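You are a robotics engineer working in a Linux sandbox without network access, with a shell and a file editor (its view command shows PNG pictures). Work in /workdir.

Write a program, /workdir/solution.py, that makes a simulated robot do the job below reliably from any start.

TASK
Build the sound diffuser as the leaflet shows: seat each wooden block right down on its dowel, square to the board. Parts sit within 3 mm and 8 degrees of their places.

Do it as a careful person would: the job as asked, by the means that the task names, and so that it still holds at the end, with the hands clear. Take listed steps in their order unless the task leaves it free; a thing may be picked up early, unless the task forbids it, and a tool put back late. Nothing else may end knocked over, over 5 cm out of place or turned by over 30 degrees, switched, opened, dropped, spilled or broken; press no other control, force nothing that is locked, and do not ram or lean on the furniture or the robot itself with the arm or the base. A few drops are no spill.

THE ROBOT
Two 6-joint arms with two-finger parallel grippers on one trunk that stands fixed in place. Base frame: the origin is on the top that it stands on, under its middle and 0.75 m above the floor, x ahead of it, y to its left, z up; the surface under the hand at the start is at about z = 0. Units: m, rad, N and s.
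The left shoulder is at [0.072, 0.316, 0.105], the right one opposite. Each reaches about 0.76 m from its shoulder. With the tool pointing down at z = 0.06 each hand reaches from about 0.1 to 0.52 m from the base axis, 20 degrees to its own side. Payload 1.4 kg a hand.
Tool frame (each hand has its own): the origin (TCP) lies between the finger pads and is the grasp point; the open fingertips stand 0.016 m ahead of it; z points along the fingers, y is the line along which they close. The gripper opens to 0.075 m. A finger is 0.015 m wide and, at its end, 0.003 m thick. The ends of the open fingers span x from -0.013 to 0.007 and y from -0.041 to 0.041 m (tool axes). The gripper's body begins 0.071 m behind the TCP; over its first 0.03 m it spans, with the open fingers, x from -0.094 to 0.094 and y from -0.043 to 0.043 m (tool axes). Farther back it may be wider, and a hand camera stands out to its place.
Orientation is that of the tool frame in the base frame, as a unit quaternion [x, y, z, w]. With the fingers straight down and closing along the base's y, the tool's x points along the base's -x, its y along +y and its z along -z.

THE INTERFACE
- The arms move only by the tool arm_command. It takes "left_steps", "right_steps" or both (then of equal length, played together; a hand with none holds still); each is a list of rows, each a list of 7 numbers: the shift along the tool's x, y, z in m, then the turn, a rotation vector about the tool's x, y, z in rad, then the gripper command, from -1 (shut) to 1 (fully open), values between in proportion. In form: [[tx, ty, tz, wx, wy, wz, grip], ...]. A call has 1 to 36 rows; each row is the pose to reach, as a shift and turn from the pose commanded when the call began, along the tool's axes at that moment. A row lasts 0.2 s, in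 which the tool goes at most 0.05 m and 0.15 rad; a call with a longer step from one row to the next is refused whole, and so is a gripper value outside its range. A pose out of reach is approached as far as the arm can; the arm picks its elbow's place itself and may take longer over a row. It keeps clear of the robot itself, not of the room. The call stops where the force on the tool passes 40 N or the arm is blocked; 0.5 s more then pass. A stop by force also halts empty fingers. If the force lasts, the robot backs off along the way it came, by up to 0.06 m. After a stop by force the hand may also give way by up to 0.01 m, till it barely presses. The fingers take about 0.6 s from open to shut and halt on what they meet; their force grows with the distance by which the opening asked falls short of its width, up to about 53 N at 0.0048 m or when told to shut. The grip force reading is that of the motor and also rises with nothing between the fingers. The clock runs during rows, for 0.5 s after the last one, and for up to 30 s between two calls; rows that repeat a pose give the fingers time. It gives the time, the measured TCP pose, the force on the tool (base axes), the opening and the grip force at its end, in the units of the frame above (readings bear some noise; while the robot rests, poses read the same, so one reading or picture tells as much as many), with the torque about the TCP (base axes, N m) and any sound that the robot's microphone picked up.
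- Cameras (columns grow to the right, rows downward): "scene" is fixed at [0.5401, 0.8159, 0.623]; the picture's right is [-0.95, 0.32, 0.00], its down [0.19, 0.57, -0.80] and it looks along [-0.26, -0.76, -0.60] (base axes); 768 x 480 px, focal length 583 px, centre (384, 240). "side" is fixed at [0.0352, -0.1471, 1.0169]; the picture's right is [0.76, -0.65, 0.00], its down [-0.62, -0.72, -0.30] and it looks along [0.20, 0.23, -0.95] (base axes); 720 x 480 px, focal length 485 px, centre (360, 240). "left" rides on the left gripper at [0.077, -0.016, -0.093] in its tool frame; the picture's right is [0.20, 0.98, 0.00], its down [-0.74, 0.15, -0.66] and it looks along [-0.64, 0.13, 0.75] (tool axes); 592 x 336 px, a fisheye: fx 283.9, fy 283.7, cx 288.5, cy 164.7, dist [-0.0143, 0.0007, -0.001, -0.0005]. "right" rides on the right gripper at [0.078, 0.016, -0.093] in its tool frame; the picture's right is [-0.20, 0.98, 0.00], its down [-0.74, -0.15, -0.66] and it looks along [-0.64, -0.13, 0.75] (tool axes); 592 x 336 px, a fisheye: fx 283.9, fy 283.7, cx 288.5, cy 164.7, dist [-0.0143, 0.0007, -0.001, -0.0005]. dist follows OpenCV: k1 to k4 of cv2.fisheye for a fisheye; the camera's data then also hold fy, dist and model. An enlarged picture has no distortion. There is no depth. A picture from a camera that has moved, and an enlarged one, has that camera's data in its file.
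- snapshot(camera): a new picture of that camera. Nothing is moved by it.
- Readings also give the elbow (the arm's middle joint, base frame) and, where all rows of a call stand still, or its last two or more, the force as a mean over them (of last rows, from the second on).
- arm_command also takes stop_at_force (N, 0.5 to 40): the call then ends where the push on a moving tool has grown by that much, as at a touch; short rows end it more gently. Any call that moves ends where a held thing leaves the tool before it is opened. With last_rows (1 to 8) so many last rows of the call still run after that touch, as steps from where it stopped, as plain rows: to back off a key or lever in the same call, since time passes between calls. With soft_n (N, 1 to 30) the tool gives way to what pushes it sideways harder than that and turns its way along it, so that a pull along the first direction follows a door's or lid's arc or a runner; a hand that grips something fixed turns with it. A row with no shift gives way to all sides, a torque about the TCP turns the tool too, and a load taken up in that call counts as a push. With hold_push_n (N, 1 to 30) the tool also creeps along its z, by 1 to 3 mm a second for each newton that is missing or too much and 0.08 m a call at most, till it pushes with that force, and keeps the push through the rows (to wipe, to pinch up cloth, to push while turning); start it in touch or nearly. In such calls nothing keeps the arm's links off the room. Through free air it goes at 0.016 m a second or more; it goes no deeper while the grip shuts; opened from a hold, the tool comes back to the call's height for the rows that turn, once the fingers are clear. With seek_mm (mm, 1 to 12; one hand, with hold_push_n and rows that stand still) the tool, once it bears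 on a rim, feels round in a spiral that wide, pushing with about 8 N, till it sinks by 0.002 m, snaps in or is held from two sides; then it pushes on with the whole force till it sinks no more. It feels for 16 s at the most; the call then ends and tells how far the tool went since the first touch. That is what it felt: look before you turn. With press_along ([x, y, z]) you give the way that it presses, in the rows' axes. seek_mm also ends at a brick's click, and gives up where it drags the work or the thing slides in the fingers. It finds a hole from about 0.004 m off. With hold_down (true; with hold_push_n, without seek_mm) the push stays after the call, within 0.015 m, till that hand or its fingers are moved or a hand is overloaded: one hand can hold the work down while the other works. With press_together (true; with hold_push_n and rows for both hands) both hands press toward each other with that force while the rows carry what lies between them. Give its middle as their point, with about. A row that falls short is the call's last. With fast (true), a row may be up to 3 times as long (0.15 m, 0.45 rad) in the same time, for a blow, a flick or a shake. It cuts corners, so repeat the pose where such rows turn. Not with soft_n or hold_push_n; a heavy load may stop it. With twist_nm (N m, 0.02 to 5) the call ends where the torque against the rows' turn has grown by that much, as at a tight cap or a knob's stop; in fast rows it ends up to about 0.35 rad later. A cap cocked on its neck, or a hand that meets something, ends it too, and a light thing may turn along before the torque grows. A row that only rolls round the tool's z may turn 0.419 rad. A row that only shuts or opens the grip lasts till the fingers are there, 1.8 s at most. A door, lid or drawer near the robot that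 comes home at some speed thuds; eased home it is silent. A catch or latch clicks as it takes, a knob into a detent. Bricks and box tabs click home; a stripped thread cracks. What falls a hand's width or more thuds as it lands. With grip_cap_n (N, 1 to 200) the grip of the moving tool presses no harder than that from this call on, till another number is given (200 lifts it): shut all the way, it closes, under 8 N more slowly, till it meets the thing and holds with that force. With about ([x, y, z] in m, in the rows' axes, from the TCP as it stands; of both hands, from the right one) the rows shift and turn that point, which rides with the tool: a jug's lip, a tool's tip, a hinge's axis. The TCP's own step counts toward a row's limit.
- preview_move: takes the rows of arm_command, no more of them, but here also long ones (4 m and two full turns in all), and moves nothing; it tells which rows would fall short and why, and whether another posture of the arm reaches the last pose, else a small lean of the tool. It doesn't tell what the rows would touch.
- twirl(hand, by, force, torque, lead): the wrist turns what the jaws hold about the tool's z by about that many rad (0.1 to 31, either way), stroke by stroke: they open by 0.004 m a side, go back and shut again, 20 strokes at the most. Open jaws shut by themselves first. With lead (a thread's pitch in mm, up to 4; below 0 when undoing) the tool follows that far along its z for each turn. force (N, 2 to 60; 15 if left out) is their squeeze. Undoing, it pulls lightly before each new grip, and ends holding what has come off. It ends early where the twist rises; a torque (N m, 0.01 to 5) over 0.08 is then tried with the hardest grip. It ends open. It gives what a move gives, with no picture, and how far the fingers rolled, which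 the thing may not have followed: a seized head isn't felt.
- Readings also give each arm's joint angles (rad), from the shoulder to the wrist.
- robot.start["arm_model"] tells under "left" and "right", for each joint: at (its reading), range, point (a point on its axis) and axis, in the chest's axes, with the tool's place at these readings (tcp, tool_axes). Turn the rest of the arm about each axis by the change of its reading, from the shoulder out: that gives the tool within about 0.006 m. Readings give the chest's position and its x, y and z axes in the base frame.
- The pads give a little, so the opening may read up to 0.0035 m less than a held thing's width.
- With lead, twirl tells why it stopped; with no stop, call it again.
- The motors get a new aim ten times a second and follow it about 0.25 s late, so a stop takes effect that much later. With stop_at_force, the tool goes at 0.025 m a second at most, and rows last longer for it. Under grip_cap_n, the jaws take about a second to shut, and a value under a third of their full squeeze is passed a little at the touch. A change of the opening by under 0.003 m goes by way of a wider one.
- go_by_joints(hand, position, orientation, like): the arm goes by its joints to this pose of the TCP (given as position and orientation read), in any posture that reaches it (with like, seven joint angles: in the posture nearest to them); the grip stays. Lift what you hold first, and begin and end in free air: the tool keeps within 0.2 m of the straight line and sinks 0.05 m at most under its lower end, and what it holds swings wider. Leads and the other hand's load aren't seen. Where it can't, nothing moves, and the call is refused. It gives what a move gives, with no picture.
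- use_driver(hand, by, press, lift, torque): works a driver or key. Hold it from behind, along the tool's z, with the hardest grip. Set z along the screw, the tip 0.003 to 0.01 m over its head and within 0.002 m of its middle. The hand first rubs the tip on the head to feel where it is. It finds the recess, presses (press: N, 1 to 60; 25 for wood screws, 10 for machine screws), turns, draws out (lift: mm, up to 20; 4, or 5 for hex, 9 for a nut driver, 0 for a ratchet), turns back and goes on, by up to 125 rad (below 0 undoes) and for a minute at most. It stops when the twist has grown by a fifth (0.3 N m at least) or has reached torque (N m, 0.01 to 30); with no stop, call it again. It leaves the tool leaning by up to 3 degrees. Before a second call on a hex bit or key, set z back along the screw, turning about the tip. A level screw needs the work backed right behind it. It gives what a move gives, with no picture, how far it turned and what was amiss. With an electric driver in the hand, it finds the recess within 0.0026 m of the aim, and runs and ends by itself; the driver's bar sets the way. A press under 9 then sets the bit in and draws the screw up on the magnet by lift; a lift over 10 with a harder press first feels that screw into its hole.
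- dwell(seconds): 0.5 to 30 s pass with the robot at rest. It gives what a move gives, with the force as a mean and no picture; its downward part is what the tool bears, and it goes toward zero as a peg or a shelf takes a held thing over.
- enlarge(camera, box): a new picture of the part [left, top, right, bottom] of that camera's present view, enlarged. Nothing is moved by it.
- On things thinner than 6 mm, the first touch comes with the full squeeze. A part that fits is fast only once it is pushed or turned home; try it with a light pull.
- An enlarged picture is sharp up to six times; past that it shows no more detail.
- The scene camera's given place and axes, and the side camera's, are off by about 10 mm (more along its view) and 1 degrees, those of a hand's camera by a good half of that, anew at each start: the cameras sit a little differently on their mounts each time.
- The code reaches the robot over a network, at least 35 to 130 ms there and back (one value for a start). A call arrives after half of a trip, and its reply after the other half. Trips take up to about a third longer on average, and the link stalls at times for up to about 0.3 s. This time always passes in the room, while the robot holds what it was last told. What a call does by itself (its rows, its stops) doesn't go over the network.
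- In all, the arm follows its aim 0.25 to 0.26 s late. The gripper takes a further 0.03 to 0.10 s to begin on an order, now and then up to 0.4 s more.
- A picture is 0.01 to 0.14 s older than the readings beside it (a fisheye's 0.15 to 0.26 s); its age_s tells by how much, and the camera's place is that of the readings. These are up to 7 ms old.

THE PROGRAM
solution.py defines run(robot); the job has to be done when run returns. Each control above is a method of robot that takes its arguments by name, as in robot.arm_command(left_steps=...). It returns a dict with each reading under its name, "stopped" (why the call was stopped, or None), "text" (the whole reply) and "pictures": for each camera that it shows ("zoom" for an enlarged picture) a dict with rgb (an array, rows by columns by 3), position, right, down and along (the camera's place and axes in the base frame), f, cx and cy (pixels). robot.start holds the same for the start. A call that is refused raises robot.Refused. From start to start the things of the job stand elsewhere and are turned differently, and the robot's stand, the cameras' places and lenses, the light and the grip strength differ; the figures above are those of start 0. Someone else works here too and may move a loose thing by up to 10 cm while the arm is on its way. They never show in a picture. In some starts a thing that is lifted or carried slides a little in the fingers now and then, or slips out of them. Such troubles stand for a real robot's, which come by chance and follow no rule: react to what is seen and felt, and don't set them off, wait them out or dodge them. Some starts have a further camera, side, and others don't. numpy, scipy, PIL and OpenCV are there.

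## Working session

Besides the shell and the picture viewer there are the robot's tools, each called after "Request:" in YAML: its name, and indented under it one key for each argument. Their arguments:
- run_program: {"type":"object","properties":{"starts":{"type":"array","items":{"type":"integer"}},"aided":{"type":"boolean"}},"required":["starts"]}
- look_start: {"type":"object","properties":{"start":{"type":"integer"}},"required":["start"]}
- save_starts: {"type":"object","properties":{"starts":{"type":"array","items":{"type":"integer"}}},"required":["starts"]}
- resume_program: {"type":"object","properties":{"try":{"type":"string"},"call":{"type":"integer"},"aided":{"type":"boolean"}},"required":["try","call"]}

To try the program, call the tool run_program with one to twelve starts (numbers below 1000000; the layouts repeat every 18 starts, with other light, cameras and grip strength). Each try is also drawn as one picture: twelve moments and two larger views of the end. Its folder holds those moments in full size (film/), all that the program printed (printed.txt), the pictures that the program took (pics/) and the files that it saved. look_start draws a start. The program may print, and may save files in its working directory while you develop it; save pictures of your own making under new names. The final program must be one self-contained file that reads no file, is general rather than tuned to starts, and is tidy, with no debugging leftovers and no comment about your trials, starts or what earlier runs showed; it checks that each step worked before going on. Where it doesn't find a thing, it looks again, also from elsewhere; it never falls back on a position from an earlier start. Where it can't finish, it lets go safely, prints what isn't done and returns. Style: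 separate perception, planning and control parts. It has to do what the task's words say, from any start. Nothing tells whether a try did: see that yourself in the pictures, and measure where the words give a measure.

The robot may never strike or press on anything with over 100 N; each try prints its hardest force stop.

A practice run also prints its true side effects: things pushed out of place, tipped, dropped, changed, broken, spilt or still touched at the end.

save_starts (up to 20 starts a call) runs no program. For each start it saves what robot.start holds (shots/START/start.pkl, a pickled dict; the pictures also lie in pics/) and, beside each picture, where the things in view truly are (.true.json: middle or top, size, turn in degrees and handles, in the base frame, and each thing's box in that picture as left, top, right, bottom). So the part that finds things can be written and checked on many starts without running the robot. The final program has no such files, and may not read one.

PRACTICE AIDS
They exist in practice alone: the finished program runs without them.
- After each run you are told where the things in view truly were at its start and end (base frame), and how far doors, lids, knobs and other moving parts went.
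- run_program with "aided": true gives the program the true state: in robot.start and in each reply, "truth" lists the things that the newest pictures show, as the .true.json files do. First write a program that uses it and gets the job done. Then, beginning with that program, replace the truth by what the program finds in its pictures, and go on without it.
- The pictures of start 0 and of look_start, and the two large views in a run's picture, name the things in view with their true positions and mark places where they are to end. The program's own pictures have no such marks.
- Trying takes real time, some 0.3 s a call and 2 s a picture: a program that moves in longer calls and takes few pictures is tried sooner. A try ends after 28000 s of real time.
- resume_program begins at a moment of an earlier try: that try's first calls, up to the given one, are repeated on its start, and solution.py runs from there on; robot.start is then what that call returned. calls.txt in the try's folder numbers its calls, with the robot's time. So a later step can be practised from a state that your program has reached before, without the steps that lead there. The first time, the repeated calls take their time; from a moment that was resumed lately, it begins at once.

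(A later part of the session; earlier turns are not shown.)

```bash
cd /workdir && cat parts/35_room.py
```

```text
# ======================================================================================
# Perception: the room as a whole
# ======================================================================================

# The robot's own mast between the arms, as boxes: its foot and its pole.
MAST = ((upright([0, 0, 0.025]), np.array([0.045, 0.045, 0.025])),
        (upright([-0.03, 0, 0.3]), np.array([0.05, 0.025, 0.3])))


class Clutter:
    """Whatever else stands on the table: all the space through which no camera saw the bare table."""

    STEP, HEIGHT = 0.01, 0.15

    def __init__(self):
        self.places = table_grid(self.STEP)[:, :, None] + np.outer(np.arange(0.005, self.HEIGHT + 0.06, self.STEP), UP)
        self.free = self.places[..., 2] > self.HEIGHT
        self.field = None
        self.settle([])

    def carve(self, view):
        bare = cv2.erode(cv2.blur(view.colours["table"], (3, 3)), np.ones((3, 3)))
        pixels = view.project(self.places)
        self.free |= (sample(bare, pixels) > 127) & view.shows(pixels, 1)

    def settle(self, bodies):
        """Leave out the known bodies and what would float, and measure the distances to the rest."""
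        for body in bodies:
            near = box_distance(*body.boxes[0], self.places[:, :, 1]) < body.surround
            self.free |= near[..., None]
        standing = np.logical_and.accumulate(~self.free, axis=2)
        standing = ndimage.binary_opening(standing, np.ones((2, 2, 1), bool))
        self.field = (ndimage.distance_transform_edt(~standing) - ndimage.distance_transform_edt(standing)) * self.STEP

    def distance(self, points):
        at = (points - self.places[0, 0, 0]) / self.STEP
        above = np.maximum(points[..., 2] - self.places[0, 0, -1, 2], 0)
        return ndimage.map_coordinates(self.field, np.moveaxis(at, -1, 0), order=1, mode="nearest") + above


class Room:
    """The board and the blocks that no hand holds, kept up to date from pictures."""

    SUREST = doubt([0.0005, 0.0005, 0.0002], [0.2, 0.2, 0.6])

    def __init__(self):
        self.board, self.blocks, self.clutter = None, [], Clutter()

    def bodies(self, *without):
        return [body for body in [self.board, *self.blocks] if body is not None and body not in without]

    def boxes(self, *without):
        return [box for body in self.bodies(*without) for box in body.boxes] + list(MAST)

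    def loose(self, kind=None):
        return [block for block in self.blocks if block.cell is None and not block.lost and kind in (None, block.kind)]

    def seated(self):
        return {block.cell: block for block in self.blocks if block.cell is not None}

    def lost(self):
        return [block for block in self.blocks if block.lost]

    def missing(self):
        """The kinds of which fewer blocks are known than the leaflet uses."""
        known = [block.kind for block in self.blocks]
        return [kind for kind in LENGTHS if known.count(kind) < sum(row.count(kind) for row in PLAN)]

    def sought(self):
        return [kind for kind in LENGTHS if kind in self.missing() + [block.kind for block in self.lost()]]

    def open_cells(self, kind):
        return [cell for cell in CELLS if PLAN[cell[0]][cell[1]] == kind and cell not in self.seated()]

    def crooked(self):
        """The seated blocks that are not right down or not square to the board."""
        return [block for block in self.seated().values() if block.foot[2] > BOARD_TOP + 0.0025
                or abs(off_square(yaw_of(block.pose) - yaw_of(self.board.pose))) > np.radians(5)]

    def vague_distance(self, points):
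        """How far points are from the clutter, and from where a lost block may now be."""
        distances = [box_distance(upright(block.pose[:3, 3] * [1, 1, 0]), np.array([0.12, 0.12, block.length]), points)
                     for block in self.lost()]
        return np.min([self.clutter.distance(points)] + distances, axis=0)

    def locate(self, view, covariance, believed=None, reaches=(12, 7, 4, 2.5)):
        """Fit a view to the room, and the blocks with it. Gives the view's covariance, or None."""
        blocks = [block for block in self.blocks if not block.lost and view.shows(view.project(block.skin)).any()]
        former = {thing: thing.pose for thing in [view, *blocks]}
        free = {view: covariance, **{block: block.doubt for block in blocks}}
        edges = fit(view, [self.board, *blocks], free, reaches=reaches, believed=believed)
        confirmed = 0
        for body in edges.bodies:
            count, share = edges.support(body)
            confirmed += count * (share > 0.6)
            if body is not self.board and (count < 8 or share <= 0.6):
                body.pose = former.pop(body)
        if confirmed < 12 or confirmed < 0.35 * len(edges.owner):
            for thing, pose in former.items():
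                thing.pose = pose
            return None
        for block in blocks:
            if block in former:
                block.doubt = np.diag(np.minimum(np.diag(block.doubt), np.diag(edges.doubts[block] + self.SUREST)))
        return edges.doubts[view]

    def review(self, view):
        """Mark the blocks that a located view should show and does not, and look in it for all such."""
        for block in self.blocks:
            if view.f * WIDTH / norm(block.pose[:3, 3] - view.eye) > 16:
                in_sight, share, colour = evidence(view, block, self.bodies(block))
                if in_sight > 0.4 and share > 0.7 and colour > 0.4:
                    block.lost = False
                    self.check_way_up(view, block)
                elif in_sight > 0.4 and share < (0.55 if colour < 0.15 else 0.35):
                    block.lost = True
        if self.sought():
            for block in find_blocks(view, self.bodies(*self.lost()), self.sought()):
                self.enter(block)

    def check_way_up(self, view, block):
        if np.isfinite(block.way_up):
            block.way_up += hole_evidence(view, block, self.bodies(block))
        if block.way_up < 0:
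            block.pose, block.way_up = block.pose @ frame(turn([np.pi, 0, 0])), -block.way_up

    def seek_fallen(self, views, points):
        """Look round some points for the lost and missing blocks, however they may lie."""
        area = np.column_stack([points.min(0), points.max(0)])[:2].ravel()
        for kind in self.sought():
            block = find_fallen(views, kind, self.bodies(*self.lost()), area)
            if block is not None:
                for view in views:
                    self.check_way_up(view, block)
                self.enter(block)

    def enter(self, found):
        """Take a block that was found for the nearest lost one of its kind, or for one that was missing."""
        same = [block for block in self.lost() if block.kind == found.kind]
        if same:
            block = min(same, key=lambda block: norm(block.pose[:3, 3] - found.pose[:3, 3]))
            block.lost = False
            if block.cell is None or norm(block.pose[:3, 3] - found.pose[:3, 3]) > 0.003:
                block.pose, block.doubt, block.cell = found.pose, found.doubt, None
                block.way_up = min(block.way_up, found.way_up)
        elif found.kind in self.missing():
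            self.blocks.append(found)
            self.clutter.settle(self.bodies(*self.lost()))

    def collect(self, views):
        """Find the blocks in located views, and keep those that the views together bear out best."""
        for view in views:
            self.blocks += find_blocks(view, self.bodies())
        for _ in range(2):
            for view in views:
                self.locate(view, doubt(0.002, 0.3), reaches=(6, 4, 2.5))
        credits = {block: sum(credit(view, block, self.bodies(block)) for view in views) for block in self.blocks}
        self.blocks = []
        for block in sorted(credits, key=credits.get, reverse=True):
            if credits[block] > 0 and block.kind in self.missing():
                self.blocks.append(block)
        for view in views:
            self.clutter.carve(view)
        self.clutter.settle(self.bodies())
```

```bash
cd /workdir && cat parts/20_edges.py
```

```text
# ======================================================================================
# Perception: pictures, shapes, and fitting the one to the other
# ======================================================================================


class View:
    """A picture with its camera, whose pose is `given` as the robot reports it and `pose` as fitted."""

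    FISHEYE_RIM = 1.05  # radians from the axis; farther out the picture is black

    def __init__(self, picture):
        self.picture = picture
        self.rgb = np.asarray(picture["rgb"])
        self.smooth = cv2.GaussianBlur(np.float32(self.rgb), (0, 0), 0.6)
        self.size = np.array(self.rgb.shape[1::-1])
        self.f = picture["f"]
        self.focal = np.array([self.f, picture.get("fy", self.f)])
        self.centre = np.array([picture["cx"], picture["cy"]]) - 0.5
        self.fisheye = np.r_[picture["dist"][::-1], 1] if picture.get("model") == "fisheye" else None
        self.given = frame_of([picture[axis] for axis in ("right", "down", "along")], picture["position"])
        self.pose = self.given.copy()
        self.masked = np.zeros(self.rgb.shape[:2], bool)
        if self.fisheye is not None:
            rows, columns = np.indices(self.masked.shape)
            self.masked = np.hypot(columns - self.centre[0], rows - self.centre[1]) > self.FISHEYE_RIM * self.f
        self.colours = None

    @property
    def eye(self):
        return self.pose[:3, 3]

    def local(self, points):
        return (points - self.eye) @ self.pose[:3, :3]

    def pixels(self, local):
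        depth = local[..., 2:]
        scale = 1 / np.maximum(depth, 0.005)
        if self.fisheye is not None:
            radius = np.maximum(np.linalg.norm(local[..., :2], axis=-1, keepdims=True), 1e-9)
            angle = np.minimum(np.arctan2(radius, depth), 1.5)
            scale = angle * np.polyval(self.fisheye, angle ** 2) / radius
        return np.where(depth > 0.005, self.focal * local[..., :2] * scale + self.centre, -1e4)

    def project(self, points):
        return self.pixels(self.local(points))

    def shows(self, pixels, border=3):
        inside = ((pixels >= border) & (pixels <= self.size - 1 - border)).all(-1)
        at = np.clip(np.rint(pixels), 0, self.size - 1).astype(int)
        return inside & ~self.masked[at[..., 1], at[..., 0]]

    def mask(self, solids, grow):
        """Leave out what the hulls of these sets of points (camera frame) cover, and `grow` pixels round them."""
        shares = np.linspace(0, 1, 5)[:, None, None, None]
        image = np.zeros(self.masked.shape, np.uint8)
        for corners in solids:
            points = (shares * corners + (1 - shares) * corners[:, None]).reshape(-1, 3)
            points = points[points[:, 2] > 0.006]
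            if len(points):
                hull = cv2.convexHull(np.rint(self.pixels(points)).astype(np.int32))
                cv2.fillConvexPoly(image, hull, 1)
                cv2.polylines(image, [hull], True, 1, max(1, int(2 * grow)))
        self.masked |= image > 0

    def mask_balls(self, balls, grow):
        """Leave out what these balls (x, y, z, radius) cover when grown by so many metres."""
        ways = np.vstack([unit(box_corners(np.ones(3))), np.eye(3), -np.eye(3)])
        self.mask(self.local(balls[:, :3])[:, None] + (balls[:, 3, None, None] + grow) * ways, 0)


def sample(image, pixels):
    """Values of an image between its pixels, for an array of places of any shape."""
    flat = pixels.reshape(-1, 2).astype(np.float32)
    grid = np.zeros((len(flat) // 1024 + 1, 1024, 2), np.float32)
    grid.reshape(-1, 2)[:len(flat)] = flat
    layers = image.reshape(*image.shape[:2], -1)
    values = [cv2.remap(np.ascontiguousarray(layers[..., k:k + 4]), grid, None, cv2.INTER_LINEAR,
                        borderMode=cv2.BORDER_REPLICATE).reshape(grid.shape[0] * 1024, -1)
              for k in range(0, layers.shape[2], 4)]
    return np.hstack(values)[:len(flat)].reshape(pixels.shape[:-1] + image.shape[2:])


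def box_outline(half, eye, pixel, bevel=BEVEL):
    """Points on the edges of a box that face the eye, the edges' directions, and the way outward
    (zero where both faces show). `pixel` is the angle between two points."""
    points, tangents, outward = [], [], []
    axes = np.eye(3)
    for along, s, t in itertools.product(range(3), (-1, 1), (-1, 1)):
        a, b = (along + 1) % 3, (along + 2) % 3
        heights = np.array([s * eye[a] - half[a], t * eye[b] - half[b]])
        facing = (heights > 0).sum()
        if facing == 0 or facing == 2 and heights.min() < 0.05 * heights.max():  # too near the outline to tell
            continue
        middle = s * (half[a] - bevel) * axes[a] + t * (half[b] - bevel) * axes[b]
        ends = unit(middle + np.outer((-1, 1), half[along] * axes[along]) - eye)
        count = int(np.clip(norm(ends[0] - ends[1]) / pixel, 2, 28))
        way = unit(s * axes[a] + t * axes[b])
        if facing == 1:
            side = unit(np.cross(axes[along], eye - middle))
            way = side * np.sign(side @ way)
        elif way[2] > 0.5:
            middle = middle - bevel * UP  # a bevel is lit like the top beside it
        steps = ((np.arange(count) + 0.5) / count * 2 - 1) * (half[along] - 0.0015)
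        points.append(middle + bevel * way + np.outer(steps, axes[along]))
        tangents.append(np.tile(axes[along], (count, 1)))
        outward.append(np.tile(way * (facing == 1), (count, 1)))
    if not points:
        return np.zeros((3, 0, 3))
    return np.stack([np.vstack(points), np.vstack(tangents), np.vstack(outward)])


class Block:
    """A wooden block. Its frame lies in its middle, with z away from the hole."""

    surround = 0.022  # the table this near is taken to be bare

    def __init__(self, kind, pose):
        self.kind, self.pose = kind, pose
        self.length = LENGTHS[kind]
        self.half = np.array([WIDTH, WIDTH, self.length]) / 2
        self.doubt = doubt([0.004, 0.004, 1e-5], [1e-3, 1e-3, 5])
        self.cell, self.lost = None, False
        self.way_up = np.inf  # the weight of the evidence that the hole is at the foot

    @property
    def boxes(self):
        return [(self.pose, self.half)]

    @property
    def skin(self):
        return carry(self.pose, box_skin(self.half))

    def outline(self, eye, pixel):
        return box_outline(self.half, eye, pixel)

    def hides(self, eye, points, grow=0.0):
        return behind_box(self.pose, self.half + grow, eye, points)

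    @property
    def top(self):
        return carry(self.pose, UP * self.length / 2)

    @property
    def foot(self):
        return carry(self.pose, -UP * self.length / 2)

    @property
    def at_rest(self):
        """The nearest pose with a face flat on the table."""
        axis = np.abs(self.pose[2, :3]).argmax()
        normal = self.pose[:3, axis] * np.sign(self.pose[2, axis])
        righted = turn(unit(np.cross(normal, UP)) * np.arccos(min(normal[2], 1))) @ self.pose[:3, :3]
        return frame(righted, [*self.pose[:2, 3], self.half[axis]])

    @property
    def rests(self):
        twist = twist_between(self.pose, self.at_rest)
        return abs(twist[2]) < 0.004 and norm(twist[3:]) < 0.08

    @property
    def stands(self):
        return self.rests and self.pose[2, 2] > 0.9

    def loosen(self, shift, angle):
        """Allow for its being so many metres and degrees from its pose: along the table if it rests on it."""
        self.doubt = doubt(shift, angle)
        if self.rests:
            self.pose, self.doubt = self.at_rest, doubt([shift, shift, 1e-5], [1e-3, 1e-3, angle])


class Board:
    """The back board. Its frame lies on the table under its middle, with x away from the red strip."""

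    surround = 0.03

    def __init__(self, pose):
        self.pose = pose
        self.half = np.array([BOARD_SIDE, BOARD_SIDE, BOARD_TOP]) / 2

    @property
    def boxes(self):
        dowel = np.array([DOWEL_RADIUS, DOWEL_RADIUS, DOWEL_TOP])
        return [(self.pose, self.half * [1, 1, 2])] + [(self.pose @ upright([*xy, 0]), dowel) for xy in CELLS.values()]

    def outline(self, eye, pixel):
        lift = UP * BOARD_TOP / 2
        slab = box_outline(self.half, eye - lift, 1.5 * pixel)
        slab[0] += lift
        parts = [slab[:, slab[0, :, 2] > 0.6 * BOARD_TOP]]
        x0, x1, y0, y1 = STRIP
        parts += [np.array([[[x, y, BOARD_TOP]], [[0, 1, 0]], [[out, 0, 0]]])
                  for x, out in ((x0, -1), (x1, 1)) for y in np.linspace(y0 + 0.004, y1 - 0.004, 9)]
        parts += [np.array([[[x, y, BOARD_TOP]], [[1, 0, 0]], [[0, out, 0]]])
                  for y, out in ((y0, -1), (y1, 1)) for x in np.linspace(x0 + 0.003, x1 - 0.003, 3)]
        parts += [self.dowel_outline(place, eye) for place in CELLS.values()]
        edges = np.concatenate(parts, axis=1)
        hidden = np.zeros(edges.shape[1], bool)
        for place in CELLS.values():
            other = np.linalg.norm(edges[0, :, :2] - place, axis=1) > 2 * DOWEL_RADIUS
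            half = np.array([DOWEL_RADIUS, DOWEL_RADIUS, DOWEL_TOP / 2]) + 0.0005
            hidden |= other & behind_box(upright([*place, DOWEL_TOP / 2]), half, eye, edges[0])
        return edges[:, ~hidden]

    @staticmethod
    def dowel_outline(place, eye):
        toward = eye - [*place, DOWEL_TOP]
        rise = np.arctan2(toward[2], norm(toward[:2]))
        angles = np.arctan2(toward[1], toward[0]) + np.radians([90, 90, -90, -90, 150, 180, 210, -30, 0, 30])
        out = np.column_stack([np.cos(angles), np.sin(angles), np.zeros(10)])
        shoulder = DOWEL_TOP - DOWEL_CHAMFER
        heights = np.array([shoulder - 0.002, shoulder - 0.007] * 2 + [shoulder] * 6)
        points = [*place, 0] + DOWEL_RADIUS * out + np.outer(heights, UP)
        if rise < np.pi / 4:
            points[4:7] += DOWEL_CHAMFER * (UP - out[4:7])
        tangents = np.cross(UP, out)
        tangents[:4] = UP
        if rise > 1.2:
            points[:4, 2], tangents[:4] = shoulder, np.cross(UP, out[:4])
        out[7:] = 0
        return np.stack([points, tangents, out])

    def hides(self, eye, points, grow=0.0):
        return behind_box(self.pose @ upright(UP * BOARD_TOP / 2), self.half - 0.0005, eye, points)

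    def seat(self, cell, length):
        """The pose of a block of this length that sits right down on the cell's dowel."""
        return self.pose @ upright([*CELLS[cell], BOARD_TOP + length / 2])


class Edges:
    """The edges that some bodies should show in a view, as points that ride with the bodies.

    An edge between two faces may show up to `bevel_play` higher, as it does where a top lies in shadow.
    """

    def __init__(self, view, bodies, others=(), spacing=6.0, bevel_play=0.0):
        self.view, self.bodies, self.bevel_play = view, list(bodies), bevel_play
        parts, owners = [np.zeros((3, 0, 3))], [np.zeros(0, int)]
        for index, body in enumerate(self.bodies):
            parts.append(body.outline(carry(inverse(body.pose), view.eye), spacing / view.f))
            owners.append(np.full(parts[-1].shape[1], index))
        self.parts, self.owner = np.concatenate(parts, axis=1), np.concatenate(owners)
        self.total = np.bincount(self.owner, minlength=len(self.bodies))
        points = self.placed()[0]
        keep = view.shows(view.project(points))
        for index, body in enumerate(self.bodies + list(others)):
            keep &= ~(body.hides(view.eye, points, 0.0007) & (self.owner != index))
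        self.parts, self.owner = self.parts[:, keep], self.owner[keep]

    def placed(self):
        poses = np.array([body.pose for body in self.bodies]).reshape(-1, 4, 4)[self.owner]
        parts = np.einsum("nij,knj->kni", poses[:, :3, :3], self.parts)
        parts[0] += poses[:, :3, 3]
        return parts

    def seen(self):
        """The points in the room and in the picture, and the edges' normals in the picture."""
        points, tangents, outward = self.placed()
        pixels = self.view.project(points)
        along = unit(self.view.project(points + 1e-4 * tangents) - pixels)
        normals = along[:, ::-1] * [1, -1]
        flip = ((self.view.project(points + 1e-4 * outward) - pixels) * normals).sum(1) < 0
        return points, pixels, np.where(flip[:, None], -normals, normals)

    def search(self, reach, keep=3):
        """Look across every edge for the sharpest changes of colour, `reach` pixels to each side."""
        points, pixels, self.normals = self.seen()
        play = (self.slopes(points) @ UP * self.bevel_play * ~self.parts[2].any(1))[:, None]
        self.play = np.minimum(play, 0), np.maximum(play, 0)
        offsets = np.arange(-reach - 2, reach + 2.01, 0.5)
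        line = pixels[:, None] + offsets[:, None] * self.normals[:, None]
        along = self.normals[:, None, ::-1] * [1, -1]
        profile = sum(sample(self.view.smooth, line + k * along) for k in (-1.5, 0, 1.5)) / 3
        step = np.linalg.norm(profile[:, 2:] - profile[:, :-2], axis=-1)
        level = np.linalg.norm(profile[:, 1:-1], axis=-1)
        before, here, after = step[:, :-2], step[:, 1:-1], step[:, 2:]
        strength = here / (2.0 + 0.022 * level[:, 1:-1])
        strength *= (here >= before) & (here > after) & (strength > 1) & (np.abs(offsets[2:-2]) <= reach)
        strength *= here > 0.6 * cv2.dilate(here, np.ones((1, 11), np.uint8))
        place = offsets[2:-2] + 0.25 * (before - after) / np.minimum(before - 2 * here + after, -1e-6)
        best = np.argsort(-strength, axis=1)[:, :keep]
        self.found = np.take_along_axis(place, best, 1) + (pixels * self.normals).sum(1)[:, None]
        self.strength = np.take_along_axis(strength, best, 1)

    def misses(self, scale):
        """For each point: how far the likeliest edge found lies from it, and how much that counts."""
        points = self.placed()[0]
        gaps = self.found - (self.view.project(points) * self.normals).sum(1)[:, None]
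        gaps -= np.clip(gaps, *self.play)
        weights = np.minimum(self.strength / 3, 1) / (1 + (gaps / scale) ** 2) ** 2
        rows, best = np.arange(len(gaps)), weights.argmax(1)
        return points, gaps[rows, best], weights[rows, best]

    def slopes(self, points):
        """Pixels across the edge for each metre that a point moves."""
        moved = self.view.project(points + 1e-5 * np.eye(3)[:, None]) - self.view.project(points)
        return (moved * self.normals).sum(2).T / 1e-5

    def support(self, body=None, tolerance=1.3):
        """How many points were looked for, and the share of them with an edge where it should be."""
        mine = np.ones(len(self.owner), bool) if body is None else self.owner == self.bodies.index(body)
        if not mine.any():
            return 0, 0.0
        _, gaps, weights = self.misses(tolerance)
        return int(mine.sum()), float(((np.abs(gaps) < tolerance) & (weights > 0))[mine].mean())


def fit(view, bodies, free, others=(), reaches=(8, 4, 2.5), believed=None, bevel_play=0.0):
    """Move the free things, bodies or the view itself, until the bodies' edges lie on the picture's.

    `free` maps each such thing to the covariance about its present pose, or for the view about the
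    `believed` one. Returns the edges at the end, with `doubts`, the covariances that remain.
    """
    things = list(free)
    believed = np.array([believed if thing is view and believed is not None else thing.pose for thing in things])
    system = stiffness = block_diag(*[np.linalg.inv(free[thing]) for thing in things])
    for reach in reaches:
        edges = Edges(view, bodies, others, bevel_play=bevel_play)
        if not len(edges.owner):
            break
        edges.search(reach)
        for scale in np.maximum(reach * np.array([0.8, 0.6, 0.45, 0.35, 0.3]), 0.8):
            points, gaps, weights = edges.misses(scale)
            slopes = edges.slopes(points)
            columns = []
            for thing in things:
                sign = -1.0 if thing is view else (edges.owner == edges.bodies.index(thing))[:, None]
                columns.append(sign * np.hstack([slopes, np.cross(points - thing.pose[:3, 3], slopes)]))
            jacobian = np.hstack(columns)
            weighted = jacobian.T * (weights / (0.7 + 0.25 * scale) ** 2)
            drift = twist_between(believed, np.array([thing.pose for thing in things])).ravel()
            system = weighted @ jacobian + stiffness
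            step = np.linalg.solve(system, weighted @ gaps - stiffness @ drift)
            for thing, twist in zip(things, step.reshape(-1, 6)):
                thing.pose = nudged(thing.pose, twist)
    remaining = np.linalg.inv(system)
    edges.doubts = {thing: remaining[6 * k:6 * k + 6, 6 * k:6 * k + 6] for k, thing in enumerate(things)}
    return edges
```

```bash
cd /workdir && cat parts/25_arm_model.py parts/40_planning.py
```

```text
# ======================================================================================
# The arms as models: joints, shape, and how the true tool differs from the one that is read
# ======================================================================================


class Linkage:
    """The six joints of one arm: a turret, three joints in an upright plane, a swivel and a roll."""

    MOVING = [0, 1, 3, 4, 5, 6]

    def __init__(self, model, chest):
        self.rest = np.array(model["at"])[self.MOVING]
        self.limits = np.array(model["range"])[self.MOVING]
        self.points = carry(chest, np.array(model["point"])[self.MOVING])
        self.axes = unit(np.array(model["axis"])[self.MOVING] @ chest[:3, :3].T)
        self.tool = chest @ frame_of(model["tool_axes"], model["tcp"])
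        wrist = self.points[5] + self.axes[5] * ((self.points[4] - self.points[5]) @ self.axes[5])
        self.wrist = carry(inverse(self.tool), wrist)
        self.base = self.points[0, :2]
        self.shoulder = np.array([norm(self.points[1, :2] - self.base), self.points[1, 2]])
        self.links = np.linalg.norm(np.diff([*self.points[1:4], wrist], axis=0), axis=1)
        at_rest = self.bends(self.tool)
        self.signs = np.sign(self.bends(self.forward(self.rest + 0.01)[0][0]) - at_rest)
        self.zeros = self.rest - self.signs * at_rest

    def forward(self, angles):
        """For each row of angles: the tool's pose, and a point on each joint's axis and that axis."""
        moved = frame(position=np.zeros((len(np.atleast_2d(angles)), 3)))
        points, axes = [], []
        for point, axis, change in zip(self.points, self.axes, np.atleast_2d(angles - self.rest).T):
            points.append(moved[:, :3, :3] @ point + moved[:, :3, 3])
            axes.append(moved[:, :3, :3] @ axis)
            rotation = turn(np.outer(change, axis))
            moved = moved @ frame(rotation, point - rotation @ point)
        return moved @ self.tool, np.stack(points, 1), np.stack(axes, 1)

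    def bends(self, tools):
        """The joints' geometric angles; the elbow's is zero where the tool is out of reach."""
        upper, fore, hand = self.links
        x, y, z = (tools[..., :3, k] for k in range(3))
        wrist = tools[..., :3, 3] + tools[..., :3, :3] @ self.wrist
        away = wrist[..., :2] - self.base
        turret = np.arctan2(away[..., 1], away[..., 0])
        cos, sin = np.cos(turret), np.sin(turret)
        pitch = np.arctan2(z[..., 0] * cos + z[..., 1] * sin, z[..., 2]) % (2 * np.pi)
        swivel = np.arcsin(np.clip(z[..., 1] * cos - z[..., 0] * sin, -1, 1))
        out = np.linalg.norm(away, axis=-1) - hand * np.sin(pitch) - self.shoulder[0]
        up = wrist[..., 2] - hand * np.cos(pitch) - self.shoulder[1]
        elbow = np.arccos(np.clip((out ** 2 + up ** 2 - upper ** 2 - fore ** 2) / (2 * upper * fore), -1, 1))
        shoulder = np.arctan2(out, up) - np.arctan2(fore * np.sin(elbow), upper + fore * np.cos(elbow))
        pivot = np.stack([np.cos(pitch) * cos, np.cos(pitch) * sin, -np.sin(pitch)], -1)
        roll = np.arctan2((pivot * y).sum(-1), (pivot * x).sum(-1))
        return np.stack([turret, shoulder, elbow, pitch - shoulder - elbow, swivel, roll], -1)

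    def solve(self, tools):
        return self.bends(tools) * self.signs + self.zeros

    def slack(self, angles):
        """How many radians a posture is from the nearest end of a joint, or from a stretched elbow."""
        ends = np.minimum(angles - self.limits[:, 0], self.limits[:, 1] - angles).min(-1)
        bends = (angles - self.zeros) * self.signs
        return np.minimum(ends, np.minimum((bends[..., 2] - 0.3) / 2, 1.2 - np.abs(bends[..., 4])))


def gripper_balls(opening, side):
    """Balls (x, y, z, radius) in the tool frame that cover the fingers, the gripper and its camera."""
    balls = []
    for z in (0.014, 0.008, 0.0, -0.01, -0.022, -0.036, -0.052, -0.068):
        radius = np.interp(z, (-0.07, -0.04, -0.012, TIP), (0.031, 0.019, 0.0074, 0.004)) / 2
        ends = -0.004 - 0.84 * (TIP - z) + radius, 0.0065 - radius
        for x in np.linspace(*ends, 2 + int((ends[1] - ends[0]) / (0.008 + 1.5 * radius))):
            balls += [(x, sign * (opening / 2 + radius), z, radius) for sign in (-1, 1)]
    balls += [(x, y, -0.087, 0.017) for x in (-0.078, -0.05, -0.023, 0.004) for y in (-0.04, -0.014, 0.014, 0.04)]
    balls += [(x, -0.01 * side, -0.12, 0.014) for x in (0.01, 0.035, 0.06)]
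    balls += [(0.089, -0.017 * side, -0.112, 0.027), (-0.044, 0, -0.13, 0.042), (-0.044, 0, -0.18, 0.06)]
    return np.array(balls)


def balls_along(starts, ends, count, radius):
    points = starts[:, None] + np.linspace(0, 1, count)[:, None] * (ends - starts)[:, None]
    return np.concatenate([points, np.full(points.shape[:2] + (1,), radius)], -1)


class Calibration:
    """Learns from located pictures where the tool truly is when the joints read given angles.

    The difference is put down to offsets and sag of the joints, to the place of the arm's base and of
    the camera, and to a small remainder that holds only near the last picture.
    """

    SPREADS = np.r_[np.radians([1.2, 1.2, 1.2, 3, 3, 3]), np.radians([2, 2, 3, 3]),
                    [0.01] * 3, np.radians([1] * 3), [0.0015] * 3, np.radians([0.7] * 3),
                    [0.0008] * 3, np.radians([0.2] * 3)]
    PICTURE_NOISE = doubt(0.0003, 0.08)

    def __init__(self, linkage):
        self.linkage = linkage
        self.causes = np.zeros(len(self.SPREADS))
        self.covariance = np.diag(self.SPREADS ** 2)
        self.last_angles = linkage.rest

    def effects(self, angles):
        """For each row of angles: the tool's twist for a unit of each cause."""
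        tools, points, axes = self.linkage.forward(angles)
        tcp = tools[:, None, :3, 3]
        base_axes, tool_axes = np.broadcast_to(np.eye(3), (len(tools), 3, 3)), transposed(tools[:, :3, :3])

        def slide(along):
            return np.concatenate([along, 0 * along], -1)

        def swing(about, at):
            return np.concatenate([np.cross(about, tcp - at), about], -1)

        joints = swing(axes, points)
        sag = joints[:, 1:5] * joints[:, 1:5, 2:3]
        return transposed(np.concatenate([joints, sag, slide(base_axes), swing(base_axes, points[:, :1]),
                                          slide(tool_axes), swing(tool_axes, tcp),
                                          slide(base_axes), swing(base_axes, tcp)], 1))

    def error(self, angles):
        return (self.effects(angles) @ self.causes).reshape(np.shape(angles))

    def true(self, read):
        return nudged(read, self.error(self.linkage.solve(read)))

    def read(self, true):
        """What has to be read for the tool to be truly there."""
        read = true
        for _ in range(3):
            read = nudged(true, -self.error(self.linkage.solve(read)))
        return read

    def arrive(self, angles):
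        """Let the remainder fade with the way from the last picture, and give the tool's covariance."""
        kept = np.exp(-norm(angles - self.last_angles) / 0.8 - 0.05)
        fade = np.r_[np.ones(len(self.causes) - 6), [kept] * 6]
        self.causes *= fade
        self.covariance = self.covariance * np.outer(fade, fade) + np.diag((1 - fade ** 2) * self.SPREADS ** 2)
        self.last_angles = angles
        effects = self.effects(angles)[0]
        return effects @ self.covariance @ effects.T + self.PICTURE_NOISE

    def learn(self, before, after, twist):
        """Take in that a picture moved the tool by this twist and narrowed its covariance."""
        gain = self.covariance @ self.effects(self.last_angles)[0].T @ np.linalg.inv(before)
        self.causes += gain @ twist
        self.covariance -= gain @ (before - after) @ gain.T


# ======================================================================================
# Planning: grips, ways through the room, and places to look from
# ======================================================================================

PAD = np.array([-0.001, 0.0, 0.007])  # the middle of what the pads touch, in the tool frame
PAD_DEPTH = 0.009  # so far below a block's top the fingertips stay over the next shorter kind
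TILTS = np.radians([-30, -20, -10, 0, 10, 18, 26, 34, 41, 47])
FINGERS_DOWN = np.diag([-1.0, 1.0, -1.0])
QUARTERS = frame(turn(np.outer(np.arange(4) * np.pi / 2, UP)))
OPEN, AJAR = 0.058, 0.049
HOVER, LIFT = 0.05, 0.025
DOWEL_CLEAR = DOWEL_TOP - BOARD_TOP + 0.005  # so far above its seat a block passes over the dowel


def pointing(position, heading, tilt):
    """The tool with its fingers down, then tilted so that their tips lead in the heading's direction."""
    return frame(turn(UP * heading) @ turn([0, -tilt, 0]) @ FINGERS_DOWN, position)


def grips_on(block):
    """The tool's poses in the block's frame, by attitude and quarter turn: from above for a block that
    stands, else from all round with the camera to either side."""
    if block.stands:
        tools = [pointing(UP * (block.length / 2 - PAD_DEPTH), 0, tilt) for tilt in TILTS]
    else:
        inner = block.half - 0.011
        tools = [pointing(np.zeros(3), 0, tilt) @ upright(np.zeros(3), roll)
                 for tilt in np.linspace(0, np.pi, 25) for roll in (0, np.pi)]
        tools = [shifted(tool, np.clip(-0.1 * tool[:3, 2], -inner, inner)) for tool in tools]
    return QUARTERS @ np.array(tools)[:, None] @ frame(position=-PAD)


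def backed(tool, distance):
    return tool @ upright(-UP * distance)


def crowding(clearance, wanted):
    return (np.maximum(wanted - clearance, 0) / wanted) ** 2


class Space:
    """The room as one arm finds it, with a given opening and load."""

    def __init__(self, room, arm, opening, load=None, grip=None, without=(), other_balls=()):
        self.room, self.arm = room, arm
        self.shape = gripper_balls(opening, SIDES[arm.side])
        if load is not None:
            skin = carry(inverse(grip), box_skin(load.half))
            self.shape = np.vstack([self.shape, np.column_stack([skin, np.zeros(len(skin))])])
        self.boxes = room.boxes(load, *without)
        self.boxes += [(upright([*each.linkage.base, 0.07]), np.array([0.045, 0.045, 0.07])) for each in (arm, arm.other)]
        self.boxes += [(upright(ball[:3]), np.full(3, 0.8 * ball[3])) for ball in other_balls if ball[3] > 0.025]

    def clearances(self, angles):
        """For each posture: the gap to the known things and the table, and the gap to what is known less
        well, which is the clutter and how near the gripper may come to its own upper arm."""
        tools, joints, _ = self.arm.linkage.forward(angles)
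        upper_arm = balls_along(joints[:, 1], joints[:, 2], 8, 0.055)[:, :, None]
        bulk = self.shape[self.shape[:, 3] > 0.012]
        own_gaps = np.linalg.norm(carry(tools, bulk[:, :3])[:, None] - upper_arm[..., :3], axis=3) - bulk[:, 3] - upper_arm[..., 3]
        tools = nudged(tools, self.arm.calibration.error(angles))
        forearm = balls_along(joints[:, 2], joints[:, 3], 5, 0.045)
        points = np.concatenate([carry(tools, self.shape[:, :3]), forearm[..., :3]], 1)
        radii = np.broadcast_to(np.r_[self.shape[:, 3], forearm[0, :, 3]], points.shape[:2])
        gaps = np.minimum(points[..., 2] - radii, 0.04)
        for pose, half in self.boxes:
            reach = np.abs(pose[:3, :3]) @ half + 0.04
            near = np.ones(gaps.shape, bool)
            for axis in range(3):
                near &= np.abs(points[..., axis] - pose[axis, 3]) < reach[axis] + radii
            if near.any():
                gaps[near] = np.minimum(gaps[near], box_distance(pose, half, points[near]) - radii[near])
        return gaps.min(1), np.minimum((self.room.vague_distance(points) - radii).min(1), own_gaps.min((1, 2)))

    def postures(self, tools):
        return self.arm.linkage.solve(self.arm.calibration.read(tools))

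    def strain(self, tools, wanted=0.012, least=0.001):
        """How unwelcome each pose of the tool is; infinite where it cannot be taken."""
        angles = self.postures(tools.reshape(-1, 4, 4))
        slack = self.arm.linkage.slack(angles)
        strain = np.full(len(angles), np.inf)
        able = slack > 0.03
        if able.any():
            gap, clutter_gap = self.clearances(angles[able])
            strain[able] = np.where(gap < least, np.inf, 2 * crowding(slack[able], 0.15) + 2 * crowding(gap, wanted)
                                    + np.minimum(crowding(clutter_gap, 0.015), 6))
        for mishap in self.arm.mishaps:
            twists = twist_between(mishap, tools.reshape(-1, 4, 4)) / np.repeat([0.03, 0.4], 3)
            strain += 3 * np.exp(-(twists ** 2).sum(1))
        return strain.reshape(tools.shape[:-2])

    def toll(self, start, end, length, least):
        gap, clutter_gap = self.clearances(start + np.outer(np.linspace(0, 1, int(length / 0.012) + 3), end - start))
        if gap.min() < least:
            return np.inf
        return length * (25 * crowding(gap, 0.022).mean() + 6 * crowding(clutter_gap, 0.02).mean())

    def waypoints(self, ends):
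        """Free postures above the two ends of a way, and some all round."""
        chance = np.random.default_rng(0)
        found = []
        for tool in nudged(self.arm.linkage.forward(ends)[0], self.arm.calibration.error(ends)):
            outward = unit(np.r_[tool[:2, 3] - self.arm.linkage.base, 0])
            twists = [np.r_[UP * rise, np.cross(outward, UP) * tilt]
                      for rise in (0.03, 0.06, 0.09, 0.12, 0.15) for tilt in (0, 0.25, 0.5)]
            twists += [np.r_[chance.uniform([-0.07, -0.07, 0.01], [0.07, 0.07, 0.16]),
                             np.cross(outward, UP) * chance.uniform(0, 0.6)] for _ in range(16)]
            found.append(self.postures(nudged(tool, np.array(twists))))
        found.append(self.postures(np.array([
            pointing([*self.arm.linkage.base + out * np.array([np.cos(way), np.sin(way)]), height], way, 0.65)
            for way in np.arange(-1.6, 1.7, 0.4) for out, height in ((0.24, 0.27), (0.36, 0.25))])))
        found = np.vstack(found)
        found = found[self.arm.linkage.slack(found) > 0.04]
        return found[self.clearances(found)[0] > 0.008]

    def routes(self, start, goal):
        """Lists of postures that lead from one to the other, straight in the joints between them, best first."""
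        ends = np.array([start, goal])
        least = min(0.005, self.clearances(ends)[0].min() - 0.001)
        nodes = np.vstack([ends, self.waypoints(ends)])
        lengths = np.linalg.norm((nodes[:, None] - nodes) * [0.35, 0.35, 0.3, 0.2, 0.15, 0.1], axis=2)
        costs, tried = 1.3 * lengths + 0.08, np.zeros(lengths.shape, bool)
        for attempt in range(400):
            usable = np.where(tried | (attempt % 80 < 79), costs, np.inf)
            totals, previous = dijkstra(usable, indices=1, return_predecessors=True)
            if np.isinf(totals[0]):
                continue
            path = [0]
            while path[-1] != 1:
                path.append(previous[path[-1]])
            untried = [(a, b) for a, b in zip(path, path[1:]) if not tried[a, b]]
            if not untried:
                yield nodes[path]
                costs[path[:-1], path[1:]] = costs[path[1:], path[:-1]] = np.inf
                costs[path[1:-1]] += 1
            for a, b in untried:
                tried[a, b] = tried[b, a] = True
                costs[a, b] = costs[b, a] = lengths[a, b] + 0.05 + self.toll(nodes[a], nodes[b], lengths[a, b], least)


def high_postures(arm):
    """A spread of postures well above the table, on the arm's own side, with the camera looking down."""
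    linkage = arm.linkage
    angles = np.random.default_rng(0).uniform(*(linkage.limits + [0.12, -0.12]).T, (60000, 6))
    tools = np.concatenate([linkage.forward(some)[0] for some in np.array_split(angles, 12)])
    x, y, z = tools[:, :3, 3].T
    out = np.linalg.norm(tools[:, :2, 3] - linkage.base, axis=1)
    return angles[(x > 0.14) & (x < 0.42) & (y * SIDES[arm.side] > 0) & (out > 0.16) & (out < 0.4) & (z > 0.18)
                  & (z < 0.33) & (tools[:, 2, 2] < -0.35) & ((tools @ arm.mount)[:, 2, 2] < -0.3)
                  & (linkage.slack(angles) > 0.1) & (np.abs(angles[:, 0]) < 1.7)]


def viewpoints(room, arm, points, count):
    """Postures from which the hand's camera together sees the points best."""
    need = np.ones(len(points))
    gap, clutter_gap = Space(room, arm, OPEN).clearances(arm.lookouts)
    angles = arm.lookouts[(gap > 0.035) & (clutter_gap > 0.03)]
    cameras = nudged(arm.linkage.forward(angles)[0], arm.calibration.error(angles)) @ arm.mount
    local = carry(inverse(cameras), points)
    distance = np.linalg.norm(local, axis=2)
    steep = (cameras[:, None, 2, 3] - points[:, 2]) / distance
    worth = arm.blank.shows(arm.blank.pixels(local), 20) * steep * np.minimum(0.33 / distance, 1)
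    worth *= np.exp(-0.04 * np.linalg.norm(angles - arm.angles, axis=1))[:, None]
    chosen = []
    for _ in range(min(count, len(angles))):
        best = (worth @ need).argmax()
        chosen.append(angles[best])
        need *= 1 - 0.75 * worth[best]
        worth[np.linalg.norm(cameras[:, :3, 3] - cameras[best, :3, 3], axis=1) < 0.05] = 0
    return chosen
```

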